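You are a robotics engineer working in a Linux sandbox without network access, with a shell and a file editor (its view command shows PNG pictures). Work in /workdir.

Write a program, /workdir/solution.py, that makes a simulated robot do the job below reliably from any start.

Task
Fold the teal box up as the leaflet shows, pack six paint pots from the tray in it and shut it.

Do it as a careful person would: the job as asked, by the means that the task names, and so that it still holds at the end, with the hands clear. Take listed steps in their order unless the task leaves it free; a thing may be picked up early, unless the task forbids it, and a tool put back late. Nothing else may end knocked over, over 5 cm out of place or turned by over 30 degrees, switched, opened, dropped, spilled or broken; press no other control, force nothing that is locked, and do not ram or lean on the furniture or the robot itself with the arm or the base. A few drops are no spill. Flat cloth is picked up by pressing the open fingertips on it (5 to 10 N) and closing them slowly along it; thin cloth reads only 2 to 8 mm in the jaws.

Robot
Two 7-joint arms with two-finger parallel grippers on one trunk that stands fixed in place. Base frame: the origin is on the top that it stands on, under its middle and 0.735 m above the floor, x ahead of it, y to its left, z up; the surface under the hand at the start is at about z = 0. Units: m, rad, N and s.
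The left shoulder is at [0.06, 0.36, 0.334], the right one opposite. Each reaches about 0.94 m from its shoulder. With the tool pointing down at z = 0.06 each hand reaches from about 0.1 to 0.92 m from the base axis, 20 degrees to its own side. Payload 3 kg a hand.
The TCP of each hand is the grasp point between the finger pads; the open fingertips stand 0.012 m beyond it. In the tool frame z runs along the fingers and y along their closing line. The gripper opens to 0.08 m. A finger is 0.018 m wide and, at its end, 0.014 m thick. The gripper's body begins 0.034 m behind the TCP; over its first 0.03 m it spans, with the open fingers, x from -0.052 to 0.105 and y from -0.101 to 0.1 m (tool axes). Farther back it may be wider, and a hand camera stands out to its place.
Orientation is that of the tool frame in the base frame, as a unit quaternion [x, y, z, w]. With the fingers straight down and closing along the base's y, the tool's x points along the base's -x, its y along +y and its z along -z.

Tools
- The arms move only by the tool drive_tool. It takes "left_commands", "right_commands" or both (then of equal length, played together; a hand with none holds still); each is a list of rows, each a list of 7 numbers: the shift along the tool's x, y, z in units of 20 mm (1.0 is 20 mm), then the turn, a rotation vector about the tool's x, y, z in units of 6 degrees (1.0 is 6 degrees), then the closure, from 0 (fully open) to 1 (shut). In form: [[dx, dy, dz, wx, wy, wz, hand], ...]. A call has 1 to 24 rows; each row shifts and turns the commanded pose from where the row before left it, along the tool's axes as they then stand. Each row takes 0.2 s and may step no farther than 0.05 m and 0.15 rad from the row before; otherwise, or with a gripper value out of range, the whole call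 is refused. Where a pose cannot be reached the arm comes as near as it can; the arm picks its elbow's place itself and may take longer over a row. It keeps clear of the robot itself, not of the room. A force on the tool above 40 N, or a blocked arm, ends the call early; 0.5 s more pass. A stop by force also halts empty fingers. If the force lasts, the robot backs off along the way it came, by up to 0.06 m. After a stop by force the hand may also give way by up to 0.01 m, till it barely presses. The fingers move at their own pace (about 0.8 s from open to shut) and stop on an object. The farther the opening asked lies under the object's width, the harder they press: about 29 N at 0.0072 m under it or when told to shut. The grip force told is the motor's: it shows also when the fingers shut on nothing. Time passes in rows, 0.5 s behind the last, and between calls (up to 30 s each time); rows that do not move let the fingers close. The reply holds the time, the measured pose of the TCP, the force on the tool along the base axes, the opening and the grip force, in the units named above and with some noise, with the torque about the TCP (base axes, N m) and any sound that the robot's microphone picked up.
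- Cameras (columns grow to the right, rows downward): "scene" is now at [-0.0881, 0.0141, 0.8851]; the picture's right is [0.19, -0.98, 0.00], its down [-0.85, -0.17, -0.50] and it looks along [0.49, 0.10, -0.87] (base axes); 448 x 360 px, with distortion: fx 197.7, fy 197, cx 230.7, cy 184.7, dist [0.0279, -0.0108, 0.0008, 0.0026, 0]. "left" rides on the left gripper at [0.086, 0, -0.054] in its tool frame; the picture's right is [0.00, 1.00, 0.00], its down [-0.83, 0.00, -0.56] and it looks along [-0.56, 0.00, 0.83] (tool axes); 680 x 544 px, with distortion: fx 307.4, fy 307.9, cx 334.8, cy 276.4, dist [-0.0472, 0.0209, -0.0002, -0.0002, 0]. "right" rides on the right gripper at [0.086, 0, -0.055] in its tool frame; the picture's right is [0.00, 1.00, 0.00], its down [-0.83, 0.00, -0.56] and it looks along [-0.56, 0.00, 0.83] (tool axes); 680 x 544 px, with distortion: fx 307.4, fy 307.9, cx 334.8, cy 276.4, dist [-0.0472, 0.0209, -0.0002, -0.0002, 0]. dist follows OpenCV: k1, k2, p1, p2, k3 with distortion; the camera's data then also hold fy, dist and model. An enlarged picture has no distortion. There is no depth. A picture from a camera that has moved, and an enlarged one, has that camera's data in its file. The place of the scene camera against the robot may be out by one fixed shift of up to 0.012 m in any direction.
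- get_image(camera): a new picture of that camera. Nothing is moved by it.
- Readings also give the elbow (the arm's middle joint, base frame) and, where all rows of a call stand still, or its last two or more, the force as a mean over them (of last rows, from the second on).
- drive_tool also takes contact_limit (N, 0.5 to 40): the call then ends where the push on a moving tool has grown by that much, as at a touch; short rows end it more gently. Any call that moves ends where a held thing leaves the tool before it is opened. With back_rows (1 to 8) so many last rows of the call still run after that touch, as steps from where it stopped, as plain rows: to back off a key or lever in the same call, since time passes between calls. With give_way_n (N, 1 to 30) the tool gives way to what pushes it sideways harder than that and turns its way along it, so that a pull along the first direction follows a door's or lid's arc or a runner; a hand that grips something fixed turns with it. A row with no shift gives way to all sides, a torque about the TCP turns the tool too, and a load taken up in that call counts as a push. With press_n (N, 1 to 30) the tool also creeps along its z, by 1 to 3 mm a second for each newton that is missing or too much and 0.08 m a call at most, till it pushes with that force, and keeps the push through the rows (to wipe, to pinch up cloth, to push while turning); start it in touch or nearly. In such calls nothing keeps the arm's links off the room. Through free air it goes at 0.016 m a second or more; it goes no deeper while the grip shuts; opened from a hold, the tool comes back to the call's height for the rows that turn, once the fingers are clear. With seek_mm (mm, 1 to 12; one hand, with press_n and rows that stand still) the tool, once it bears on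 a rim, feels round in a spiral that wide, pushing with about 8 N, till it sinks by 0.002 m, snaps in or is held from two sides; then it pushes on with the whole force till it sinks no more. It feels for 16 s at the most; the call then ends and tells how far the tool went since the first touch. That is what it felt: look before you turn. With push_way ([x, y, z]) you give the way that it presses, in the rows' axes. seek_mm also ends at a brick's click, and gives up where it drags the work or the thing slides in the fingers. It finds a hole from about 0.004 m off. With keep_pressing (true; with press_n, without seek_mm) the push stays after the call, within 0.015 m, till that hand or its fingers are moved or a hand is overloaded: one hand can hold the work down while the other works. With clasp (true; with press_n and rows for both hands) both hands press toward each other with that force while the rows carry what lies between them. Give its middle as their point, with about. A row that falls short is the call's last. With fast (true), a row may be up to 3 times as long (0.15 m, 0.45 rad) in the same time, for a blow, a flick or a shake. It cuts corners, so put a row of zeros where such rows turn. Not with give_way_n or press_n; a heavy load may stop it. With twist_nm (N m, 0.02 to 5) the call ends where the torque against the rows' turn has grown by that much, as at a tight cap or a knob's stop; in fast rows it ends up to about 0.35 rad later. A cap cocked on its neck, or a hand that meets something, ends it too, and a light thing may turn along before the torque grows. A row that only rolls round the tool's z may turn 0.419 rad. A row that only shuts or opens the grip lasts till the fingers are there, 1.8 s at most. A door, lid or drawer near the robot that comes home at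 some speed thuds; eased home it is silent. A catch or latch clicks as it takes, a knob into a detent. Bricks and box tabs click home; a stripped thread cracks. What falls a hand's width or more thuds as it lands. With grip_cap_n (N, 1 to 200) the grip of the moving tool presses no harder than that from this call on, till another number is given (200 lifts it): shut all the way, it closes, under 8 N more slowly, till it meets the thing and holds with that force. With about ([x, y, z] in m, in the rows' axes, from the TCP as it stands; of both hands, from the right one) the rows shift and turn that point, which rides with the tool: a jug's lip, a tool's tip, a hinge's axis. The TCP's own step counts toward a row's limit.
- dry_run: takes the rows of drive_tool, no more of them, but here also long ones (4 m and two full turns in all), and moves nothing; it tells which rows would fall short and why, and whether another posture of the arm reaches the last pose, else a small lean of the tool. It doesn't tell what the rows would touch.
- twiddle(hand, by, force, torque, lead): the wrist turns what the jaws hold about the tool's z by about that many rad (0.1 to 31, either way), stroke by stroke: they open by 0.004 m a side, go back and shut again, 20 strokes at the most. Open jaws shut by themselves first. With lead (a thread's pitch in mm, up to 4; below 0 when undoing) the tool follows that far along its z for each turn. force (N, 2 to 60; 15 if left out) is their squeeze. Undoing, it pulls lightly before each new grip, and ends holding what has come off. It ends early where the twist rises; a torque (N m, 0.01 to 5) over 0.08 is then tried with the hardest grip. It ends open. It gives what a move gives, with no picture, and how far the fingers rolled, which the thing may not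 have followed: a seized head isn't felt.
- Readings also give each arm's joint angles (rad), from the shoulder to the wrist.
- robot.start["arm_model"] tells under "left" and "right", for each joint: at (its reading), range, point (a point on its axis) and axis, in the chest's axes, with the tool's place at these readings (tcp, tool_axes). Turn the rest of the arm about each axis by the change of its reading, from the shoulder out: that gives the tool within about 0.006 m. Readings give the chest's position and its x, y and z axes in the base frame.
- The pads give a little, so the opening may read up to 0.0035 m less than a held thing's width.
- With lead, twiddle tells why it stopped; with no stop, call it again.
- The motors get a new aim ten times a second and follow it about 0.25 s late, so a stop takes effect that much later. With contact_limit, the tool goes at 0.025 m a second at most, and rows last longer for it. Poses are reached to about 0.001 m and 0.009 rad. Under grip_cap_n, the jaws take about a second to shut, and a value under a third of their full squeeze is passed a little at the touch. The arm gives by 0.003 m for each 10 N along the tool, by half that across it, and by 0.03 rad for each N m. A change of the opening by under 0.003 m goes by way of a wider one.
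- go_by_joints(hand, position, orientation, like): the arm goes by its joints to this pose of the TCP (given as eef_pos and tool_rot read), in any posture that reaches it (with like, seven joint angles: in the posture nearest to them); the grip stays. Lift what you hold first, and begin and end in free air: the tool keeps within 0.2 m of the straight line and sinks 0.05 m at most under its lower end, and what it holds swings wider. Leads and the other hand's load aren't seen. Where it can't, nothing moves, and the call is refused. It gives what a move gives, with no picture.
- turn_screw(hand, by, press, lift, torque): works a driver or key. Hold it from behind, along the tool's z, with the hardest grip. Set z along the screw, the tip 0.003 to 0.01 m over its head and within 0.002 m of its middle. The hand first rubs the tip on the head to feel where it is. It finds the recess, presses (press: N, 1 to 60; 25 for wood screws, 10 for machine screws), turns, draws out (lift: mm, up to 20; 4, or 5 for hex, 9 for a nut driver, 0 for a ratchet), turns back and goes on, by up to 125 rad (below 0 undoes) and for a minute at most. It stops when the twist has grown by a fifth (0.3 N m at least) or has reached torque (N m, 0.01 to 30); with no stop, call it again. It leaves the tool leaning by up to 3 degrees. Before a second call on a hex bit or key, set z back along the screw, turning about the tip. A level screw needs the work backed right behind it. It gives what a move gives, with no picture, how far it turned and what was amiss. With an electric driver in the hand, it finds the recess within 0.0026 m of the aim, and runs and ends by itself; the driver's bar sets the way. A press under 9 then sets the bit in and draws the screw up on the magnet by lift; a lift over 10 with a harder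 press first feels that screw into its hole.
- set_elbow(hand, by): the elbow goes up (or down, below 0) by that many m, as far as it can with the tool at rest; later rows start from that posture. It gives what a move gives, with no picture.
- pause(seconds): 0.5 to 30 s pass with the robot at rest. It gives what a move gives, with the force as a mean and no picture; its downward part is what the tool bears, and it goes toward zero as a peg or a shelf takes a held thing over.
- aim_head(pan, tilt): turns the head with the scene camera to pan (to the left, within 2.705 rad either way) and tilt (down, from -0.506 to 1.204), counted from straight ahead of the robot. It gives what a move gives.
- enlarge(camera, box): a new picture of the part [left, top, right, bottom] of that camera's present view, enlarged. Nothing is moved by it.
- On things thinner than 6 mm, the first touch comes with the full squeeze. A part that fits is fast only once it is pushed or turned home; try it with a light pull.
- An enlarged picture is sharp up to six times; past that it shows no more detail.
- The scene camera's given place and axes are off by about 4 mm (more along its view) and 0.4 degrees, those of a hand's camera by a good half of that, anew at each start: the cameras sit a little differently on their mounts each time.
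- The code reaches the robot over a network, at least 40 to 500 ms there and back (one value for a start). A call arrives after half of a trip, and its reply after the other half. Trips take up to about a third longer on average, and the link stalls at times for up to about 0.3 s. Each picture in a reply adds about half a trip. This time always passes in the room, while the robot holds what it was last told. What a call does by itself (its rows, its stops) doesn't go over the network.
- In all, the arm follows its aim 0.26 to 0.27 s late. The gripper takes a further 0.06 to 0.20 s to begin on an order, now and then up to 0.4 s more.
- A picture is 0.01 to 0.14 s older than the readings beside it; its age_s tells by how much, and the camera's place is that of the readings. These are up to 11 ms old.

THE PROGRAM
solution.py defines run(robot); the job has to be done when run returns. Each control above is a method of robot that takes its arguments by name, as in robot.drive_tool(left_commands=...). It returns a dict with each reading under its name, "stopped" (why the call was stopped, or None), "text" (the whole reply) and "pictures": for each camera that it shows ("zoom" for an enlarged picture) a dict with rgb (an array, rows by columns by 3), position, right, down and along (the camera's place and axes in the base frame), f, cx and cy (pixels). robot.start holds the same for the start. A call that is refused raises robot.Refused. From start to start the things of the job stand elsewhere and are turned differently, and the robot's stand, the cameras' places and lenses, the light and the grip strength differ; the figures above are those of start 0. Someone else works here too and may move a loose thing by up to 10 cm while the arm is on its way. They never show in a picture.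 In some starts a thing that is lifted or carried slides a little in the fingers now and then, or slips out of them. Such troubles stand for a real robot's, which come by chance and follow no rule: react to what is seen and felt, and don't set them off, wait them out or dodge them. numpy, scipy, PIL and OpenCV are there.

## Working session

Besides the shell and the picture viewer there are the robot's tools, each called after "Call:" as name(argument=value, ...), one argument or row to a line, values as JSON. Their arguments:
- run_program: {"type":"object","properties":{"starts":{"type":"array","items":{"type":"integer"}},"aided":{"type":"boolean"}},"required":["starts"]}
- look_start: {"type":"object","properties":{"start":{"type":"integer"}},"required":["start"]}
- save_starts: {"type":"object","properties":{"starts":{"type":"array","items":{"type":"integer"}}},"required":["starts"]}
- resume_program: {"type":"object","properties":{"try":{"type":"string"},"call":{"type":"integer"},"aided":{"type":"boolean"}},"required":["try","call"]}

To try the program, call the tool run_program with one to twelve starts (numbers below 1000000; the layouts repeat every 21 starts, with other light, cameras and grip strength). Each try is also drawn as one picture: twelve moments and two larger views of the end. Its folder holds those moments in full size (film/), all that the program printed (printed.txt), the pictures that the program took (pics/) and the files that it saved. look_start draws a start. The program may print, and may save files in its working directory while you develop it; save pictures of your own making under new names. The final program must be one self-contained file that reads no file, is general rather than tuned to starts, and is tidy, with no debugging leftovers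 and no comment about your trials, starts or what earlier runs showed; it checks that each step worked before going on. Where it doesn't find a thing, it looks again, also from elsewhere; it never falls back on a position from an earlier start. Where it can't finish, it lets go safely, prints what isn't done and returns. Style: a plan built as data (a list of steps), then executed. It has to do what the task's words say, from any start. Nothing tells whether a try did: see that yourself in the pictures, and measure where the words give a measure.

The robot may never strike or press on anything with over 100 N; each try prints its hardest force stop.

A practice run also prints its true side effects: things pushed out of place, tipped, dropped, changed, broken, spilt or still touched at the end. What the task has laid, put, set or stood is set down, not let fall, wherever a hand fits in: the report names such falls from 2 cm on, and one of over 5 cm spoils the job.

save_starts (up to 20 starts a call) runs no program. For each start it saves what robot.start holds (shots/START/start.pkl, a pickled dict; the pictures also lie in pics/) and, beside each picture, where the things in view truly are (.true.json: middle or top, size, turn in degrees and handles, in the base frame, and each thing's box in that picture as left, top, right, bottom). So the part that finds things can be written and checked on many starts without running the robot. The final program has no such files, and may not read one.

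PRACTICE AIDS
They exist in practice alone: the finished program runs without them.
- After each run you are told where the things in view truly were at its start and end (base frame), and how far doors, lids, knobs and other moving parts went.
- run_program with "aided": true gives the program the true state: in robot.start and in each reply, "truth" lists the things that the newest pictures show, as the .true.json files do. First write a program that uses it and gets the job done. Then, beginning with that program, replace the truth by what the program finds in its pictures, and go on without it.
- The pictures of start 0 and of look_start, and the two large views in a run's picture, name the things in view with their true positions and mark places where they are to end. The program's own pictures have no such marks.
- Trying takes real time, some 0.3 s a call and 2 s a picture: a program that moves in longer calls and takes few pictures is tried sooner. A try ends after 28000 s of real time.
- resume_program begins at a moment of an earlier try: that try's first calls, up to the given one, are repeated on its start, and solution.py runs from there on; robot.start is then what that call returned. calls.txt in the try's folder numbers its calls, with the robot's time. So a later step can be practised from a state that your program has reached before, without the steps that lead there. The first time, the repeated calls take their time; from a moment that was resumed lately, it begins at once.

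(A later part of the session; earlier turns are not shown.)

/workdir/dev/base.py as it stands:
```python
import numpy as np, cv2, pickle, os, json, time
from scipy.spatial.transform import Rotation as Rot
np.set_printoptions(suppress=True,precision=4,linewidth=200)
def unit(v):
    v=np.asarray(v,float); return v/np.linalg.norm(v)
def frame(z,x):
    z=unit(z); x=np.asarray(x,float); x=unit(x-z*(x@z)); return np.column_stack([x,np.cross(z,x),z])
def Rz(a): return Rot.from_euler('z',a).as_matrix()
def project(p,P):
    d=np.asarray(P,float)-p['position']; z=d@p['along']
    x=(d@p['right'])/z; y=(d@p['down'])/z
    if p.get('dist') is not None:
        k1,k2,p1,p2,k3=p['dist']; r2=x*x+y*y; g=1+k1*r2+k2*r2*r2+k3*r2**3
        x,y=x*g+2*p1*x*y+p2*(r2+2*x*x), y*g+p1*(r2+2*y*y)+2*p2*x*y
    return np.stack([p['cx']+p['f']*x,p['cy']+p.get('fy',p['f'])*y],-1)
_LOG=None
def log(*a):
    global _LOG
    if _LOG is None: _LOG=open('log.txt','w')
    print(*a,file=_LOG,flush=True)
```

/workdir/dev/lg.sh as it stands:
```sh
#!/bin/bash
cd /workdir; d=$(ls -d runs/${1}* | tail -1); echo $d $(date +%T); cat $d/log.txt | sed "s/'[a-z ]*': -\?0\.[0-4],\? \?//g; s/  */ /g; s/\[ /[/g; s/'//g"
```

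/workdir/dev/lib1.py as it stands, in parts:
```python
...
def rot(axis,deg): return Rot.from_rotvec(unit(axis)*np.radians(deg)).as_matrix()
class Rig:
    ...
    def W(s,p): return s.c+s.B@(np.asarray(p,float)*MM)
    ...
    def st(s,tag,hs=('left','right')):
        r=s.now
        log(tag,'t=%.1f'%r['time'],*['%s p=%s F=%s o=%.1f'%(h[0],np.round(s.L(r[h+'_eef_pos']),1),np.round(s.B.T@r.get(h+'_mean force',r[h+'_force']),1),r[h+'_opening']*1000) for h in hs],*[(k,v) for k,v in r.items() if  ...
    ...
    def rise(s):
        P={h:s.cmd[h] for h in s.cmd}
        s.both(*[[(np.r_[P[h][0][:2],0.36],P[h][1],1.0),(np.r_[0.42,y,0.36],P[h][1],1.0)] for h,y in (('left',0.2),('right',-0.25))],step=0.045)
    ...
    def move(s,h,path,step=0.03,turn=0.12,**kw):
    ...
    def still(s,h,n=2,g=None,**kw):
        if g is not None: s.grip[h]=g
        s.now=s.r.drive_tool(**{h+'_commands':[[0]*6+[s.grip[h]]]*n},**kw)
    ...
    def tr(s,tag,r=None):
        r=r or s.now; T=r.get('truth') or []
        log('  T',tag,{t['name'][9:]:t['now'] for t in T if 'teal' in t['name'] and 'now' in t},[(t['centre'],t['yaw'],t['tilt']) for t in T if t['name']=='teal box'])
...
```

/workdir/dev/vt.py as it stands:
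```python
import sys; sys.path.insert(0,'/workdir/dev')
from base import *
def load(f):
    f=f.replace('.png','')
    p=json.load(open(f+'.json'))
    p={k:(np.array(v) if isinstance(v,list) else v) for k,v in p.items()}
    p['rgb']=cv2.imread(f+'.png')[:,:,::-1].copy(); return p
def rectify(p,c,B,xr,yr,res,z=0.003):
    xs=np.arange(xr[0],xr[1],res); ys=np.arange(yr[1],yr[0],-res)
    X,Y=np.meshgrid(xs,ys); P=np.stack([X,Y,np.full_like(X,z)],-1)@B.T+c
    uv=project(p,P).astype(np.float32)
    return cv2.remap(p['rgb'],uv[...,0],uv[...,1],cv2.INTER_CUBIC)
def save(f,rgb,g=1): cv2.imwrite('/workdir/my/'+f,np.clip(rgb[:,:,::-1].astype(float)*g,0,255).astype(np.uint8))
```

Call:
resume_program(
  try="020_start11",
  call=15,
  aided=true,
)

```text
start 11: the program ran to its end; ended at 67 s after 31 calls; force stops 2, the hardest at 40 N; side effects: paint box lid is still touched; picture: runs/021_start11/film.png
truly, at the start (base frame, m): teal box middle [0.196, 0.149, 0.002], turned -61.0 degrees; paint pot middle [0.165, -0.119, 0.018], turned -57.0 degrees; teal box inside top [0.197, 0.15, 0.003], turned -61.0 degrees; paint pot middle [0.257, -0.151, 0.018], turned -55.0 degrees; paint pot middle [0.101, -0.149, 0.018], turned -85.0 degrees; paint pot middle [0.13, -0.21, 0.018], turned -71.0 degrees; paint pot middle [0.193, -0.181, 0.018], turned -83.0 degrees; paint pot middle [0.228, -0.09, 0.018], turned -69.0 degrees; folded blue t-shirt middle [0.326, -0.467, 0.031], turned -89.0 degrees; folded green t-shirt middle [0.328, -0.463, 0.01], turned -91.0 degrees; box leaflet middle [0.641, 0.166, 0.133], turned -101.0 degrees; teal box right lid wing middle [0.421, 0.161, 0.002], turned to 0.0 degrees (shut 90.0, open 0.0); teal box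 right back ear middle [0.338, 0.103, 0.002], turned to 0.0 degrees (shut 90.0, open 0.0)
truly, at the end (base frame, m): teal box middle [0.178, 0.131, 0.002], turned -63.0 degrees; paint pot middle [0.165, -0.119, 0.018], turned -57.0 degrees; teal box inside top [0.18, 0.132, 0.003], turned -63.0 degrees; paint pot middle [0.257, -0.151, 0.018], turned -55.0 degrees; paint pot middle [0.101, -0.149, 0.018], turned -85.0 degrees; paint pot middle [0.13, -0.21, 0.018], turned -71.0 degrees; paint pot middle [0.193, -0.181, 0.018], turned -83.0 degrees; paint pot middle [0.228, -0.09, 0.018], turned -69.0 degrees; teal box lid middle [0.355, 0.222, 0.001], turned to 0.1 degrees (shut 90.0, open 0.0); teal box back wall middle [0.269, 0.177, 0.002], turned to -0.1 degrees (shut 90.0, open 0.0); teal box right lid wing middle [0.403, 0.135, 0.002], turned to 0.7 degrees (shut 90.0, open 0.0); teal box lid flap middle [0.438, 0.264, 0.002], turned to 0.4 degrees (shut 90.0, open 0.0); teal box left lid wing middle [0.313, 0.311, 0.002], turned to 0.4 degrees (shut 90.0, open 0.0); teal box right back ear middle [0.319, 0.08, 0.002], turned to 0.1 degrees (shut 90.0, open 0.0); teal box left back ear middle [0.219, 0.275, 0.002], turned to 0.0 degrees (shut 90.0, open 0.0); teal box right side middle [0.228, 0.033, 0.002], turned to 0.1 degrees (shut 90.0, open 0.0)
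truly, parts that move: teal box right lid wing turns from 90 (shut) to 0 (open) degrees: 0 at the start, 0 to 0.7 on the way, 0.7 at the end; teal box right back ear turns from 90 (shut) to 0 (open) degrees: 0 at the start, 0 to 0.1 on the way, 0.1 at the end; teal box lid turns from 90 (shut) to 0 (open) degrees: 0 at the start, 0 to 0.1 on the way, 0.1 at the end; teal box lid flap turns from 90 (shut) to 0 (open) degrees: 0 at the start, 0 to 0.4 on the way, 0.4 at the end; teal box back wall turns from 90 (shut) to 0 (open) degrees: -0 at the start, -0.1 to -0 on the way, -0.1 at the end; teal box left lid wing turns from 90 (shut) to 0 (open) degrees: 0 at the start, 0 to 0.4 on the way, 0.4 at the end; teal box right side turns from 90 (shut) to 0 (open) degrees: -0 at the start, -0 to 0.1 on the way, 0.1 at the end; teal box left back ear turns from 90 (shut) to 0 (open) degrees: 0 at the start, 0 to 0 on the way, 0 at the end
```

```bash
cd /workdir && dev/lg.sh | tail -n +2| paste - -
```

```text
p 3 8 t=31.0 r p=[0.5 229. 15.2] F=[-0.5 -2.2 2.7] o=79.3	 slip [0.2 18. -0.1] -63.0
p 3 50 t=33.5 r p=[0.3 188.7 15.2] F=[-0.3 1.8 5.3] o=79.5	 slip [1.3 -19.7 0. ] -63.0
p 14 8 t=39.5 r p=[-0.4 226.3 15.2] F=[-0.5 -6.3 15. ] o=79.0	 slip [2.6 1.8 0.2] -62.0
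p 14 25 t=42.7 r p=[5.5 174.9 15.2] F=[1.1 5.2 14.1] o=79.0	 slip [-2.2 -8. -0. ] -63.0
STOP stopped in row 2 (right hand): the force on the tool passed its limit at 40 N (the readings are from after the stop); the commanded pose is now the measured one	p 14 75 t=45.0 r p=[2.1 191.8 15.3] F=[1.4 -1.3 3.1] o=79.7
 slip [0. -0.1 0.1] -63.0	r 14 8 t=51.0 r p=[1. 166.1 15.2] F=[0.6 4.1 11.9] o=79.0
 slip [1. -3.7 0.2] -63.0	STOP stopped in row 5 (right hand): the force on the tool passed its limit at 40 N (the readings are from after the stop); the commanded pose is now the measured one
r 14 25 t=53.8 r p=[1.3 200. 15.3] F=[0.6 -0.4 1.6] o=79.5	 slip [-0. 2.6 0.1] -63.0
r 5 8 t=59.7 r p=[1.9 163.2 15.2] F=[-0.2 2.3 7.1] o=79.1	 slip [0.7 -8.9 0. ] -63.0
r 5 25 t=62.9 r p=[3.1 210.2 15.4] F=[-0.3 -3. 6. ] o=79.1	 slip [0. 13.9 0.2] -63.0
r 22 20 t=66.5 r p=[3.1 175. 15.1] F=[0.1 7.1 20.4] o=79.0	 slip [1.8 -3.6 0.2] -63.0
```

```bash
cd /workdir && cat dev/e5.py; dev/lg.sh 013 | sed 's/left back ear: 1.0,//; s/\[(\[0.2.*//' | cut -c1-130 | tail -32
```

```text
def main(robot):
    g=Rig(robot); W=g.W; B=g.B
    RL=B@frame([0,0,-1],[-1,0,0]); H=np.array([10,65,0]); g.cmd['left']=(W(H+[0,0,8]),RL)
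    RR=B@frame([0,0,-1],[1,0,0]); x0=134.5+9; Y=-40
    g.cmd['right']=(W([x0+8,Y,12.8]),RR)
    def arc(a,r,off):
        t=np.radians(a); return (W([84+r*np.cos(t)+off*np.sin(t)+9,Y,12.3+1.6+r*np.sin(t)-off*np.cos(t)]),RR)
    g.move('right',[arc(0,46,0.9)]*2,step=0.003); g.st('push')
    g.move('right',[arc(a,46,0.9) for a in range(5,51,5)],step=0.01); g.st('lift 50',['right']); g.tr('')
    g.still('right',3); g.st('still',['right']); g.tr('')
    g.move('right',[arc(50,75,0.9)]); g.tr('released'); g.look('b',at=(60,0,0),w=38)
    g.now=robot.pause(seconds=10); g.tr('wait')
    g.move('right',[arc(25,70,0.9),arc(2,65,0.9)])
    g.move('right',[arc(2,50,0.9)]+[arc(a,44,0.9) for a in range(5,41,5)],step=0.01); g.st('lift 40',['right']); g.tr('')
    for a in (50,60,70,80,90,80,70,60,50,40,30):
        g.move('right',[arc(a,44,1.6)]*5,step=0.004); g.st('at %d'%a,['right']); g.tr('')
    g.look('b',at=(60,0,0),w=38); g.look('cam',cam='right')
 T {right side: 2.8, } 
still t=60.0 r p=[122.5 -41. 48.8] F=[0.1 0.2 0.2] o=0.2
 T {right side: 2.8, } 
 T released {right side: 2.8, } 
 T b {right side: 2.8, } 
 T wait {right side: 2.8, } 
lift 40 t=76.4 r p=[131.4 -40.5 41.7] F=[12.2 -3.4 2.9] o=0.2
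 T {right side: 32.0, } 
at 50 t=78.3 r p=[122.6 -40.8 46.2] F=[0.2 -0.1 0.2] o=0.2
 T {right side: 10.1, } 
at 60 t=80.2 r p=[116.4 -40.9 50.2] F=[0. 0.2 0.2] o=0.2
 T {right side: 10.1, } 
at 70 t=82.1 r p=[110.4 -40.7 54.8] F=[-0. -0.1 0. ] o=0.2
 T {right side: 10.1, } 
at 80 t=84.0 r p=[102.5 -40.8 55.9] F=[0. 0.3 -0. ] o=0.2
 T {right side: 10.1, } 
at 90 t=85.9 r p=[95.2 -41.2 57.4] F=[-0. -0. -0.1] o=0.2
 T {right side: 10.1, } 
at 80 t=87.8 r p=[102.4 -40.5 56.2] F=[-0.2 -0.1 0.2] o=0.2
 T {right side: 10.1, } 
at 70 t=89.8 r p=[109.1 -40.9 53.9] F=[0.2 0.1 0. ] o=0.2
 T {right side: 10.1, } 
at 60 t=91.7 r p=[115.8 -40.7 51.2] F=[0.1 0. 0. ] o=0.2
 T {right side: 10.1, } 
at 50 t=93.6 r p=[122.4 -40.4 46.7] F=[0.3 0. -0.2] o=0.2
 T {right side: 10.1, } 
at 40 t=95.5 r p=[127.5 -40.4 40.9] F=[-0.1 -0. -0.1] o=0.2
 T {right side: 10.1, } 
at 30 t=97.4 r p=[131.9 -40.5 35. ] F=[-0. 0.1 0.2] o=0.2
 T {right side: 10.1, } 
 T b {right side: 10.1, } 
 T cam {right side: 10.1, } 
```

```bash
cd /workdir && cat > dev/e10.py <<'EOF'
UP=np.array([0,0,1.])
def pry(g,h,H,out,L,mode,tilt,bite,cam,step=0.006):
    B=g.B; H=np.r_[H,1.6]; out=np.r_[out,0.]; ax=np.cross(UP,out)
    Rl=rot(ax,tilt)@frame(-UP,cam); gr=0.0 if mode=='pad' else 1.0
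    sy=np.sign(Rl[:,1]@out)
    lead=np.array([0,sy*40,12.3]) if mode=='pad' else np.array([0,-sy*14,12.3])
    rear=np.array([0,sy*54,12.3]) if mode=='pad' else np.array([0,sy*14,12.3])
    z0=0.5+max(0,(Rl@(lead-rear))[2])
    def arc(a,r,dz=0):
        t=np.radians(a); off=1.6-z0
        return (g.W(H+out*(r*np.cos(t)+off*np.sin(t))+UP*(r*np.sin(t)-off*np.cos(t)+dz)-Rl@lead),B@Rl,gr)
    g.move(h,[(np.r_[g.cmd[h][0][:2],max(0.1,g.cmd[h][0][2])],g.cmd[h][1],gr),arc(0,L+8,90),arc(0,L+8,6),arc(0,L+8,2),arc(0,L+8,2),arc(0,L+8,0),arc(0,L+8,0)]); g.st(mode+' low',[h])
    g.move(h,[arc(0,L-bite)]*3,step=0.002); g.st('push',[h]); g.tr('')
    for a in (10,25,40,55,70):
        g.move(h,[arc(a-7,L-bite),arc(a,L-bite),arc(a,L-bite)],step=step); g.st('at %d'%a,[h]); g.tr('')
    g.move(h,[arc(60,L+20)]); g.tr('rest')
def main(robot):
    g=Rig(robot); g.rise(); W=g.W; B=g.B
    RL=B@frame([0,0,-1],[-1,0,0])
    g.move('left',[(W([-66,215,200]),RL),(W([-66,215,25]),RL),(W([-66,215,18]),RL),(W([-66,215,18]),RL)])
    g.still('left',3,press_n=20,keep_pressing=True); g.st('hold',['left'])
    pry(g,'right',(79.5,215),(1,0),42,'outer',0,3.5,[0,1,0])
    pry(g,'right',(45,270.5),(0,1),42,'pad',3,3.5,[1,0,0])
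EOF
cat dev/base.py dev/lib1.py dev/e10.py > solution.py
```

```text
(no output)
```

Call:
run_program(
  starts=[11],
  aided=true,
)

```text
start 11: the program ran to its end; ended at 17 s after 5 calls; force stops 0; side effects: paint box lid is still touched; picture: runs/022_start11/film.png
truly, at the start (base frame, m): teal box middle [0.196, 0.149, 0.002], turned -61.0 degrees; paint pot middle [0.165, -0.119, 0.018], turned -57.0 degrees; teal box inside top [0.197, 0.15, 0.003], turned -61.0 degrees; paint pot middle [0.257, -0.151, 0.018], turned -55.0 degrees; paint pot middle [0.101, -0.149, 0.018], turned -85.0 degrees; paint pot middle [0.13, -0.21, 0.018], turned -71.0 degrees; paint pot middle [0.193, -0.181, 0.018], turned -83.0 degrees; paint pot middle [0.228, -0.09, 0.018], turned -69.0 degrees; folded blue t-shirt middle [0.326, -0.467, 0.031], turned -89.0 degrees; folded green t-shirt middle [0.328, -0.463, 0.01], turned -91.0 degrees; box leaflet middle [0.641, 0.166, 0.133], turned -101.0 degrees; teal box right lid wing middle [0.421, 0.161, 0.002], turned to 0.0 degrees (shut 90.0, open 0.0); teal box right back ear middle [0.338, 0.103, 0.002], turned to 0.0 degrees (shut 90.0, open 0.0)
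truly, at the end (base frame, m): teal box middle [0.196, 0.149, 0.002], turned -61.0 degrees; paint pot middle [0.165, -0.119, 0.018], turned -57.0 degrees; teal box inside top [0.197, 0.15, 0.003], turned -61.0 degrees; paint pot middle [0.257, -0.151, 0.018], turned -55.0 degrees; paint pot middle [0.101, -0.149, 0.018], turned -85.0 degrees; paint pot middle [0.13, -0.21, 0.018], turned -71.0 degrees; paint pot middle [0.193, -0.181, 0.018], turned -83.0 degrees; paint pot middle [0.228, -0.09, 0.018], turned -69.0 degrees; teal box left lid wing middle [0.325, 0.334, 0.002], turned to 0.4 degrees (shut 90.0, open 0.0); teal box lid middle [0.37, 0.246, 0.001], turned to 0.1 degrees (shut 90.0, open 0.0); teal box lid flap middle [0.451, 0.291, 0.002], turned to 0.2 degrees (shut 90.0, open 0.0); teal box left back ear middle [0.232, 0.295, 0.002], turned to 0.0 degrees (shut 90.0, open 0.0); teal box back wall middle [0.285, 0.199, 0.002], turned to -0.1 degrees (shut 90.0, open 0.0); teal box right lid wing middle [0.421, 0.161, 0.002], turned to 0.0 degrees (shut 90.0, open 0.0); teal box right back ear middle [0.338, 0.103, 0.002], turned to -0.0 degrees (shut 90.0, open 0.0); teal box left side middle [0.143, 0.245, 0.002], turned to 0.0 degrees (shut 90.0, open 0.0)
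truly, parts that move: teal box right lid wing turns from 90 (shut) to 0 (open) degrees: 0 at the start, 0 to 0 on the way, 0 at the end; teal box right back ear turns from 90 (shut) to 0 (open) degrees: 0 at the start, 0 to 0 on the way, -0 at the end; teal box lid turns from 90 (shut) to 0 (open) degrees: 0 at the start, 0 to 0.1 on the way, 0.1 at the end; teal box lid flap turns from 90 (shut) to 0 (open) degrees: 0 at the start, 0 to 0.2 on the way, 0.2 at the end; teal box back wall turns from 90 (shut) to 0 (open) degrees: -0 at the start, -0.1 to -0 on the way, -0.1 at the end; teal box left lid wing turns from 90 (shut) to 0 (open) degrees: 0 at the start, 0 to 0.4 on the way, 0.4 at the end; teal box left back ear turns from 90 (shut) to 0 (open) degrees: 0 at the start, 0 to 0 on the way, 0 at the end; teal box left side turns from 90 (shut) to 0 (open) degrees: -0 at the start, -0 to -0 on the way, 0 at the end
```

```bash
cd /workdir && dev/lg.sh
```

```text
runs/022_start11 16:36:04
hold t=9.7 l p=[-66.3 215.3 15. ] F=[0.3 -1.5 22. ] o=0.3
 >> right hand out of reach, approached as far as the arm can: row 18 (row 18: the arm would meet the robots body; short by 0.009 m and 0.052 rad)
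 >> right hand out of reach, approached as far as the arm can: row 3 (row 3: the arm would meet the other arm; short by 0.004 m and 0.0 rad)
SHORT right 0.136 t=16.4 l p=[-66.3 215.5 15. ] F=[1. -1.8 21.5] o=0.3 r p=[222.1 161.1 110.3] F=[0.3 -0.2 0.6] o=0.0
[-1.154, -0.974, 1.897, 2.129, 1.168, 1.023, 2.054]
5),(1,0),42,outer,0,3.5,[0,1,0])
 ~~~^^^^^^^^^^^^^^^^^^^^^^^^^^^^^^^^^^^^^^^^^^^^^^^^^^^^^
 File "solution.py", line 122, in pry
 g.move(h,[(np.r_[g.cmd[h][0][:2],max(0.1,g.cmd[h][0][2])],g.cmd[h][1],gr),arc(0,L+8,90),arc(0,L+8,6),arc(0,L+8,2),arc(0,L+8,2),arc(0,L+8,0),arc(0,L+8,0)]); g.st(mode+ low,[h])
 ~~~~~~^^^^^^^^^^^^^^^^^^^^^^^^^^^^^^^^^^^^^^^^^^^^^^^^^^^^^^^^^^^^^^^^^^^^^^^^^^^^^^^^^^^^^^^^^^^^^^^^^^^^^^^^^^^^^^^^^^^^^^^^^^^^^^^^^^^^^^^^^^^^^^^^^^^^
 File "solution.py", line 73, in move
 if e>0.012: s.st(SHORT %s %.3f%(h,e)); log(s.now[h+_joint angles]); assert 0
 ^
AssertionError
```

```bash
cd /workdir
python3 -c "
import pickle,numpy as np
np.set_printoptions(suppress=True,precision=4,linewidth=200)
s=pickle.load(open('shots/0/start.pkl','rb')); print([k for k in s])
m=s['arm_model']['left']
for k in m: print(k,np.array(m[k]))
for i in range(20):
    s=pickle.load(open(f'shots/{i}/start.pkl','rb')); print(i,s['left_eef_pos'],s['right_eef_pos'],s['arm_model']['left']['point'][0],s['head pan, tilt'],s['pictures']['scene']['position'])
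"; cat dev/t3.py
```

```text
['stopped', 'text', 'time', 'left_eef_pos', 'left_tool_rot', 'left_force', 'left_moment', 'left_opening', 'left_grip_force', 'left_joint angles', 'left_elbow', 'right_eef_pos', 'right_tool_rot', 'right_force', 'right_moment', 'right_opening', 'right_grip_force', 'right_joint angles', 'right_elbow', 'chest position', 'chest axes', 'head pan, tilt', 'pictures', 'arm_model']
at [ 0.4646 -0.0033  0.1298  2.3279  0.0005  0.8168  0.5945]
range [[-2.8623  2.8623]
 [-1.7279  1.7279]
 [-2.8623  2.8623]
 [ 0.1047  3.0369]
 [-2.8623  2.8623]
 [-0.576   3.1241]
 [-3.6477  2.0769]]
point [[0.06   0.36   0.    ]
 [0.06   0.36   0.    ]
 [0.0591 0.3605 0.316 ]
 [0.1274 0.3143 0.3163]
 [0.4062 0.1259 0.1136]
 [0.4062 0.1259 0.1136]
 [0.4791 0.0766 0.0066]]
axis [[ 0.      0.     -1.    ]
 [ 0.4481  0.894   0.    ]
 [ 0.003  -0.0015 -1.    ]
 [ 0.5601  0.8284  0.0004]
 [-0.6041  0.4081  0.6845]
 [ 0.5598  0.8286  0.0001]
 [-0.0001  0.      1.    ]]
slides [False False False False False False False]
tcp [ 0.4791  0.0766 -0.0934]
tool_axes [[-1.     -0.0004 -0.0001]
 [-0.0004  1.      0.    ]
 [ 0.0001  0.     -1.    ]]
0 [0.4791, 0.0769, 0.2404] [0.4901, -0.3616, 0.269] [0.06, 0.36, 0.0] [0.194, 1.047] [-0.0881  0.0141  0.8851]
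1 [0.5494, 0.1075, 0.2813] [0.6943, -0.3599, 0.2408] [0.06, 0.36, 0.0] [0.358, 1.206] [-0.1036  0.0211  0.8745]
2 [0.5623, 0.035, 0.3425] [0.5569, -0.3799, 0.2564] [0.06, 0.36, 0.0] [0.182, 1.148] [-0.0959  0.0118  0.8781]
3 [0.4851, 0.0075, 0.2693] [0.4892, -0.4604, 0.2746] [0.06, 0.36, 0.0] [0.044, 1.075] [-0.0889  0.003   0.8831]
4 [0.5264, 0.0303, 0.2879] [0.5196, -0.4102, 0.2546] [0.06, 0.36, 0.0] [0.269, 1.138] [-0.0964  0.0176  0.8788]
5 [0.5488, 0.138, 0.2593] [0.4989, -0.2538, 0.2614] [0.06, 0.36, 0.0] [-0.077, 1.134] [-0.0939 -0.0051  0.879 ]
6 [0.5501, 0.0946, 0.3155] [0.545, -0.4272, 0.2475] [0.06, 0.36, 0.0] [-0.024, 1.056] [-0.0874 -0.0018  0.8845]
7 [0.532, 0.0077, 0.3024] [0.4517, -0.4975, 0.3079] [0.06, 0.36, 0.0] [0.229, 1.061] [-0.0898  0.0162  0.884 ]
8 [0.5327, 0.1488, 0.292] [0.5124, -0.2598, 0.3181] [0.06, 0.36, 0.0] [0.072, 1.234] [-0.1024  0.0042  0.8728]
9 [0.4851, 0.0139, 0.2504] [0.3879, -0.3905, 0.2503] [0.06, 0.36, 0.0] [0.176, 1.25] [-0.1046  0.0099  0.8719]
10 [0.662, 0.1202, 0.2455] [0.4292, -0.3426, 0.3421] [0.06, 0.36, 0.0] [0.211, 1.166] [-0.0978  0.0134  0.8769]
11 [0.5935, -0.0455, 0.324] [0.4508, -0.4981, 0.3061] [0.06, 0.36, 0.0] [0.229, 1.227] [-0.1032  0.0132  0.8731]
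12 [0.671, 0.047, 0.3183] [0.5042, -0.4437, 0.2449] [0.06, 0.36, 0.0] [-0.079, 1.23] [-0.1022 -0.0045  0.873 ]
13 [0.6531, 0.1354, 0.2411] [0.4423, -0.3061, 0.3336] [0.06, 0.36, 0.0] [0.316, 1.07] [-0.092   0.0223  0.8835]
14 [0.555, -0.0738, 0.2883] [0.6944, -0.3601, 0.2406] [0.06, 0.36, 0.0] [0.047, 1.244] [-0.1033  0.0027  0.8722]
15 [0.555, -0.0718, 0.3073] [0.4625, -0.4777, 0.3426] [0.06, 0.36, 0.0] [0.143, 1.175] [-0.0977  0.009   0.8764]
16 [0.4831, 0.29, 0.2908] [0.6003, -0.2813, 0.3419] [0.06, 0.36, 0.0] [0.061, 1.148] [-0.095   0.0039  0.8781]
17 [0.5546, 0.0762, 0.326] [0.4879, -0.3941, 0.3245] [0.06, 0.36, 0.0] [-0.134, 1.079] [-0.0898 -0.0096  0.8829]
18 [0.5572, 0.0526, 0.2471] [0.4381, -0.4256, 0.3424] [0.06, 0.36, 0.0] [0.194, 1.244] [-0.1042  0.0109  0.8723]
19 [0.5605, 0.1985, 0.2963] [0.4847, -0.2799, 0.2897] [0.06, 0.36, 0.0] [-0.089, 1.042] [-0.0866 -0.0066  0.8855]
import sys,glob; sys.path.insert(0,'dev')
from vt import *
MM=0.001; UP=np.array([0,0,1.])
exec(open('src/20_arm.py').read())
ims=[]
Q,M=pickle.load(open(glob.glob('runs/016*/q.pkl')[0],'rb'))
for p,ql,qr in Q.values():
    k=680/p['rgb'].shape[1]
    im=cv2.resize(p['rgb'],(680,544),interpolation=cv2.INTER_CUBIC); im=(255*(im/255.)**0.7).astype(np.uint8)
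    m=np.zeros(im.shape[:2],np.uint8)
    for h,q in (('left',ql),('right',qr)):
        A=ArmModel(M[h],np.array([0,0,0.334]))
        X=A.balls(np.array([q]))[0]
        for x,r in zip(X,A.radius):
            v=unit(x-p['position']); a=unit(np.cross(v,UP)); b=np.cross(v,a)
            if v@p['along']<0.55 or np.linalg.norm(x-p['position'])<0.2: continue
            pts=[x+r*(a*np.cos(t)+b*np.sin(t)) for t in np.linspace(0,6.28,20)]
            cv2.fillPoly(m,[(project(p,pts)*k).astype(np.int32)],255)
    cv2.drawContours(im,cv2.findContours(m,cv2.RETR_LIST,1)[0],-1,(255,255,0))
    if p['down'][2]>0: im=im[::-1,::-1]
    ims.append(im)
while len(ims)<6: ims.append(ims[0]*0)
save('a.jpg',np.vstack([np.hstack(ims[:3]),np.hstack(ims[3:])]))
```

View /workdir/runs/022_start11/film.png

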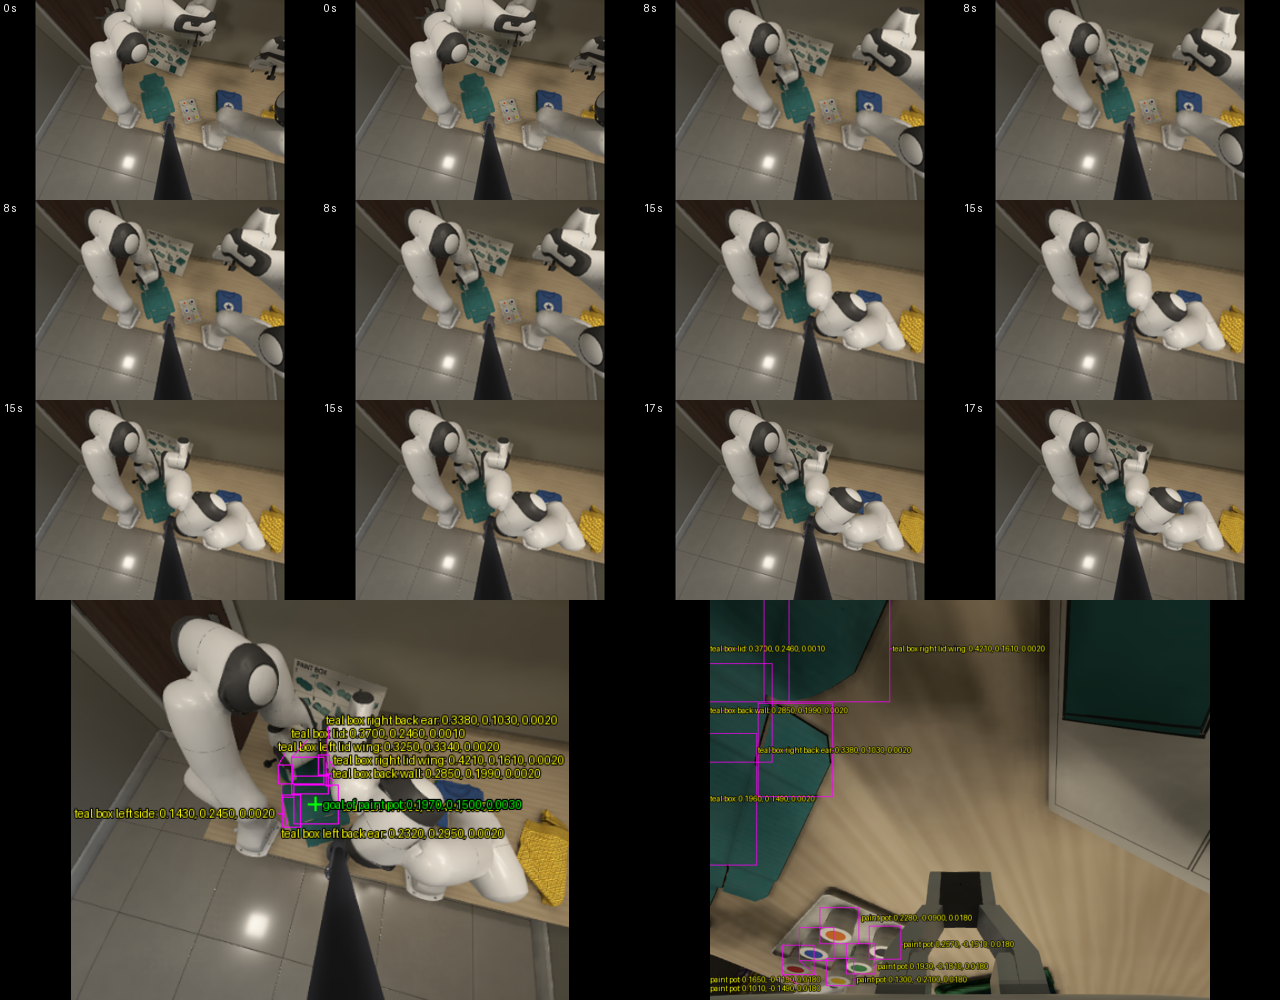

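```bash
cd /workdir && cat > src/10_util.py <<'EOF'
"""Fold the teal mailer box, pack the six paint pots in it and shut it.

One hand holds the card down while the other folds it. The job is the list PLAN at the end of this file.
Each step offers many ways of doing it, a planner picks one that both arms can reach, and the result is
checked before the next step begins. Lengths in the box's or the tool's own frame are mm, all others m.
"""
import itertools
from collections import namedtuple

import cv2
import numpy as np
from scipy import ndimage, optimize, sparse
from scipy.sparse import csgraph
from scipy.spatial.transform import Rotation

MM = 0.001
X, Y, UP = np.eye(3)
HANDS = ("left", "right")
OTHER = {"left": "right", "right": "left"}


class Failed(Exception):
    """A step did not have the result it should have."""


def unit(v):
    v = np.asarray(v, float)
    return v / np.linalg.norm(v, axis=-1, keepdims=True)


def length(v):
    return np.sqrt(np.einsum("...i,...i", v, v))


def turn(axis, degrees):
    """Rotation matrix about a unit axis; a stack of them for an array of angles."""
    K = np.array([[0, -axis[2], axis[1]], [axis[2], 0, -axis[0]], [-axis[1], axis[0], 0]])
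    angle = np.radians(np.asarray(degrees, float))[..., None, None]
    return np.eye(3) + np.sin(angle) * K + (1 - np.cos(angle)) * (K @ K)


def heading(degrees):
    return turn(UP, degrees) @ X


def bearing(v):
    return np.degrees(np.arctan2(v[1], v[0]))


def wrap(degrees):
    return (degrees + 180) % 360 - 180


def pointing_down(closing, lean=(0, 0, 0)):
    """Tool axes with the closing line on the given bearing and the wrist leaning by a vector of degrees."""
    y = heading(closing)
    tilt = Rotation.from_rotvec(np.cross(UP, lean), degrees=True).as_matrix()
    return tilt @ np.column_stack([np.cross(y, -UP), y, -UP])


def block_distance(points, low, high):
    """Signed distance from points to an axis-parallel block."""
    out = np.maximum(low - points, points - high)
    return length(np.maximum(out, 0)) + np.minimum(np.maximum(np.maximum(out[..., 0], out[..., 1]), out[..., 2]), 0)
EOF
cat > src/20_arm.py <<'EOF'


# ---------------------------------------------------------------- shape and kinematics of the arms

TIP, FINGER_WIDTH, FINGER_THICKNESS, WIDE_OPEN = 12.3, 18, 14, 80
HAND_BLOCKS = np.array([                    # opposite corners in the tool frame
    [(-19, -101, -50), (19, 101, -34)], [(-28, -102, -100), (28, 102, -50)], [(-52, -18, -80), (-26, 18, -43)],
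    [(73, -22, -84), (111, 22, -46)], [(0, -15, -110), (100, 15, -76)], [(-42, -42, -300), (42, 42, -100)]], float)
HAND_BALLS = np.array(                      # centre and radius in the tool frame
    [[0, y, -67, 33] for y in (-74, -37, 0, 37, 74)]
    + [[-33, 0, -62, 25], [92, 0, -65, 27], [58, 0, -90, 20], [0, -60, -128, 30], [0, 70, -105, 20],
       [0, 0, -125, 46], [0, 0, -165, 47], [0, 0, -207, 49], [0, 0, -250, 49]]) * MM


def finger_blocks(gap):
    pad = gap / 2
    one = np.array([[(-9, pad, -5), (9, pad + 14, TIP)], [(-10, pad, -15), (10, pad + 19, -5)],
                    [(-10, pad, -34), (10, pad + 25, -15)]])
    return np.sort(np.concatenate([one, one * (1, -1, 1)]), axis=1)


def corners(blocks):
    return np.array([c for low, high in blocks for c in itertools.product(*zip(low, high))])


def fingertip(R, way, gap=0, side=None):
    """The point of the fingertips (or of one side's) that lies farthest along a direction, from the TCP."""
    points = np.array([(sx * x, sy * (gap / 2 + y), z) for x, z in ((6.5, TIP), (9, TIP - 2.5)) for sx in (-1, 1)
                       for y in (0, FINGER_THICKNESS) for sy in ((side,) if side else (-1, 1))]) @ R.T
    reach = points @ way
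    return points[reach > reach.max() - 0.1].mean(0)


def angle_about(axis, u, v):
    return np.arctan2(np.cross(u, v) @ axis, np.sum(u * v, -1) - (u @ axis) * (v @ axis))


def angles_about(outer, inner, u, v, sign):
    """Angles about two axes at right angles that take u to v."""
    along_outer, along_inner = v @ outer, u @ inner
    rest = np.sum(v * v, -1) - along_outer ** 2 - along_inner ** 2
    across = sign * np.sqrt(np.where(rest < 0, np.nan, rest))
    between = sum(a[..., None] * b for a, b in
                  ((along_outer, outer), (along_inner, inner), (across, np.cross(outer, inner))))
    return angle_about(outer, between, v), angle_about(inner, u, between)


def apply(R, v):
    return (R @ v[..., None])[..., 0]


def inverse(R):
    return np.swapaxes(R, -1, -2)


class Arm:
    """Kinematics of one arm for whole batches of joint angles, and its shape as a set of balls."""

    def __init__(self, model, chest):
        self.at = np.array(model["at"])
        self.low, self.high = np.array(model["range"]).T
        self.points = np.array(model["point"]) + chest
        self.axes = unit(model["axis"])
        self.tcp = np.array(model["tcp"]) + chest
        self.tool = np.array(model["tool_axes"]).T
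        shoulder, _, upper, elbow, wrist = self.points[:5]
        up = unit(upper - shoulder)
        fore = self.axes[4] * np.sign(self.axes[4] @ (wrist - elbow))
        knuckle = self.tcp - 0.207 * self.tool[:, 2]
        balls = [(0, shoulder + s * self.axes[1], 0.066) for s in (-0.065, 0, 0.065)]
        balls += [(0, shoulder - 0.04 * self.axes[1] - 0.07 * UP, 0.064)]
        balls += [(1, shoulder + 0.04 * self.axes[1] + 0.07 * up, 0.064)]
        balls += [(2, shoulder + s * up, 0.062) for s in (0.13, 0.19, 0.25)]
        balls += [(3, elbow + s * self.axes[3], 0.062) for s in (-0.055, 0, 0.055)]
        balls += [(4, wrist - s * fore, 0.06) for s in (0.32, 0.27, 0.22)]
        balls += [(4, wrist - s * fore + o * self.axes[5], r) for s, o, r in
                  ((0.17, 0.04, 0.045), (0.125, 0.075, 0.035), (0.075, 0.085, 0.037), (0, 0.075, 0.055), (0, 0, 0.055))]
        balls += [(5, (wrist + knuckle) / 2, 0.05)]
        balls += [(6, self.tcp + self.tool @ b[:3], b[3]) for b in HAND_BALLS]
        self.link, self.centre, self.radius = (np.array(column) for column in zip(*balls))

    def joint(self, i, radians):
        return turn(self.axes[i], np.degrees(radians))

    def links(self, q):
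        """Rotation and shift of each link against the reference posture."""
        R, t = np.broadcast_to(np.eye(3), (len(q), 3, 3)), np.zeros((len(q), 3))
        links = []
        for i, point in enumerate(self.points):
            fixed = R @ point + t
            R = R @ self.joint(i, q[:, i] - self.at[i])
            t = fixed - R @ point
            links.append((R, t))
        return links

    def tool_pose(self, q):
        R, t = self.links(q)[6]
        return R @ self.tcp + t, R @ self.tool

    def balls(self, q):
        return np.concatenate([inverse(R @ self.centre[self.link == i].T) + t[:, None]
                               for i, (R, t) in enumerate(self.links(q))], axis=1)

    def slack(self, q):
        return np.minimum(q - self.low, self.high - q).min(-1)

    def postures(self, p, R, rolls=30):
        """Joint angles that reach each tool pose, over the last joint's whole range, and their poses' numbers."""
        shoulder, elbow, wrist, knuckle = self.points[[0, 3, 4, 6]]
        pose, q7, flip, side = (g.ravel() for g in np.meshgrid(
            np.arange(len(p)), np.linspace(self.low[6] + 0.1, self.high[6] - 0.1, rolls) - self.at[6],
            (-1, 1), (-1, 1), indexing="ij"))
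        R7 = (R @ self.tool.T)[pose]
        R6 = R7 @ self.joint(6, -q7)
        reach = p[pose] + R7 @ (knuckle - self.tcp) + R6 @ (wrist - knuckle) - shoulder
        a, b = wrist - elbow, shoulder - elbow
        cosine = (a @ a + b @ b - np.sum(reach * reach, 1)) / (2 * length(a) * length(b))
        q4 = angle_about(self.axes[3], a, b) - np.arccos(np.where(abs(cosine) > 1, np.nan, cosine))
        R4 = self.joint(3, q4)
        q5, q6 = angles_about(*self.axes[4:6], apply(inverse(R6), -reach), inverse(R4) @ b - a, flip)
        R3 = R6 @ inverse(R4 @ self.joint(4, q5) @ self.joint(5, q6))
        q1, q2 = angles_about(*self.axes[:2], np.broadcast_to(self.axes[2], reach.shape), R3 @ self.axes[2], side)
        q3 = angle_about(self.axes[2], self.axes[1], inverse(self.joint(0, q1) @ self.joint(1, q2)) @ R3 @ self.axes[1])
        middle = (self.low + self.high) / 2
        q = (np.column_stack([q1, q2, q3, q4, q5, q6, q7]) + self.at - middle + np.pi) % (2 * np.pi) - np.pi + middle
        good = self.slack(q) > 0
        return q[good], pose[good]

    def follow(self, q, p, R):
        """Where the joints end when the tool goes straight to a pose with the least joint motion; nan if it cannot."""
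        q, busy = q.copy(), np.flatnonzero(np.isfinite(q[:, 0]))
        for _ in range(16):
            links = self.links(q[busy])
            tcp, tool = links[6][0] @ self.tcp + links[6][1], links[6][0] @ self.tool
            miss = np.hstack([p[busy] - tcp, np.cross(tool, R[busy], axis=1).sum(2) / 2])
            size = np.maximum(length(miss[:, :3]) / 0.05, length(miss[:, 3:]) / 0.25)
            axes = np.stack([turned @ axis for (turned, _), axis in zip(links, self.axes)], 1)
            levers = np.stack([tcp - turned @ point - t for (turned, t), point in zip(links, self.points)], 1)
            JT = np.concatenate([np.cross(axes, levers), axes], axis=2)
            wanted = (miss / np.maximum(size, 1)[:, None])[..., None]
            q[busy] += (JT @ np.linalg.solve(inverse(JT) @ JT + 1e-4 * np.eye(6), wanted))[..., 0]
            busy = busy[size > 0.1]
            if not len(busy):
                break
        q[busy] = np.nan
        return q
EOF
cat > dev/t4.py <<'EOF'
import sys,glob,pickle,time
exec(open('src/10_util.py').read()); exec(open('src/20_arm.py').read())
np.set_printoptions(suppress=True,precision=3,linewidth=200)
s=pickle.load(open('shots/11/start.pkl','rb'))
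A=Arm(s['arm_model']['right'],np.array([0,0,0.334]))
p=np.array([[0.35,0.1,0.05]]*500); R=np.array([pointing_down(30,(10,0,0))]*500)
t=time.time(); q,i=A.postures(p,R); print(time.time()-t,len(q)); t=time.time(); A.balls(q); print(time.time()-t)
q=q[i==0]; P,RR=A.tool_pose(q); print(len(q),abs(P-p[0]).max(),abs(RR-R[0]).max())
# predicted drift
q=np.array([s['right_joint angles']]); p0=np.array(s['right_eef_pos']); R0=Rotation.from_quat(s['right_tool_rot']).as_matrix()
for p in ([p0[0],p0[1],0.36],[0.42,-0.25,0.36]): q=A.follow(q,np.array([p]),R0[None])
B=turn(UP,-61); c=np.array([0.196,0.149,0]); R1=B@np.column_stack([Y,X,-UP]); p1=c+B@[0.1435,0.215,0.1028]; p0=np.array(p)
rv=Rotation.from_matrix(R1@R0.T).as_rotvec(); print(np.degrees(rv))
for f in np.linspace(0,1,11):
    q=A.follow(q,np.array([p0+(p1-p0)*f]),(Rotation.from_rotvec(rv*f).as_matrix()@R0)[None]); b=A.balls(q)[0]; print(f,q[0],(length(b[:,:2])-A.radius).min())
EOF
python3 dev/t4.py
```

```text
0.12340188026428223 5500
0.010272979736328125
11 5.712750303751846e-05 4.388702468105521e-08
[  -0.   -0. -151.]
0.0 [-0.117 -0.595  0.365  2.534  0.218  1.18   0.105] 0.2092399815661058
0.1 [-0.148 -0.544  0.491  2.54   0.277  1.107  0.418] 0.19804291962124154
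0.2 [-0.189 -0.478  0.625  2.53   0.319  1.032  0.74 ] 0.1877424596627591
0.30000000000000004 [-0.246 -0.394  0.769  2.506  0.334  0.953  1.075] 0.17969003947530982
0.4 [-0.329 -0.287  0.93   2.468  0.302  0.871  1.438] 0.17732026220285468
0.5 [-0.456 -0.129  1.125  2.418  0.165  0.787  1.867] 0.1916680287597794
0.6000000000000001 [-0.501  0.191  1.226  2.343 -0.264  0.751  2.496] 0.2504087238517641
0.7000000000000001 [-0.232  0.349  1.01   2.247 -0.437  0.753  2.923] 0.2400528889592039
0.8 [-0.026  0.464  0.856  2.141 -0.517  0.753  3.276] 0.23539861669529494
0.9 [ 0.145  0.569  0.735  2.024 -0.556  0.755  3.593] 0.23398102734617127
1.0 [ 0.295  0.672  0.635  1.894 -0.565  0.761  3.884] 0.2346293963232784
```

```bash
cd /workdir && cat > dev/t5.py <<'EOF'
import sys; sys.path.insert(0,'dev')
from vt import *
import glob
ims=[]
Q,M=pickle.load(open(glob.glob('runs/016*/q.pkl')[0],'rb'))
t=[t for t in json.load(open('shots/15/pics/000_scene.true.json'))['things'] if t['name']=='box leaflet'][0]
def line(im,p,a,b,k,col=(255,0,0)):
    P=np.linspace(a,b,30); d=P-p['position']; ok=(d@p['along'])/np.linalg.norm(d,axis=1)>0.55
    if ok.sum()>1: cv2.polylines(im,[(project(p,P[ok])*k).astype(np.int32)],False,col)
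for p,ql,qr in Q.values():
    k=680/p['rgb'].shape[1]
    im=cv2.resize(p['rgb'],(680,544),interpolation=cv2.INTER_CUBIC); im=(255*(im/255.)**0.7).astype(np.uint8)
    R=Rz(np.radians(t['yaw'])); c=np.r_[t['centre'][:2],0]
    C=[c+R@v for v in ([-.21,-.0965,0],[.21,-.0965,0],[.21,.0965,.265],[-.21,.0965,.265])]
    for i in range(4): line(im,p,C[i],C[(i+1)%4],k)
    for cy in (0.36,-0.36):
        C=[[-0.095,cy-0.07,0],[0.0,cy-0.095,0],[0.11,cy-0.095,0],[0.132,cy-0.05,0],[0.132,cy+0.05,0],[0.11,cy+0.095,0],[0,cy+0.095,0],[-0.095,cy+0.07,0]]
        for i in range(8): line(im,p,C[i],C[(i+1)%8],k,(255,255,0))
    for r,z in ((0.05,0),(0.05,0.05),(0.025,0.3),(0.025,0.6)):
        for a in np.arange(0,6.28,0.393): line(im,p,[r*np.cos(a),r*np.sin(a),z],[r*np.cos(a+.393),r*np.sin(a+.393),z],k,(0,255,255))
    line(im,p,[0.5,-1,0.65],[0.5,1,0.65],k,(0,255,0))
    if p['down'][2]>0: im=im[::-1,::-1]
    ims.append(im)
save('a.jpg',np.vstack([np.hstack(ims[:3]),np.hstack(ims[3:])]))
EOF
python3 dev/t5.py
```

```text
(no output)
```

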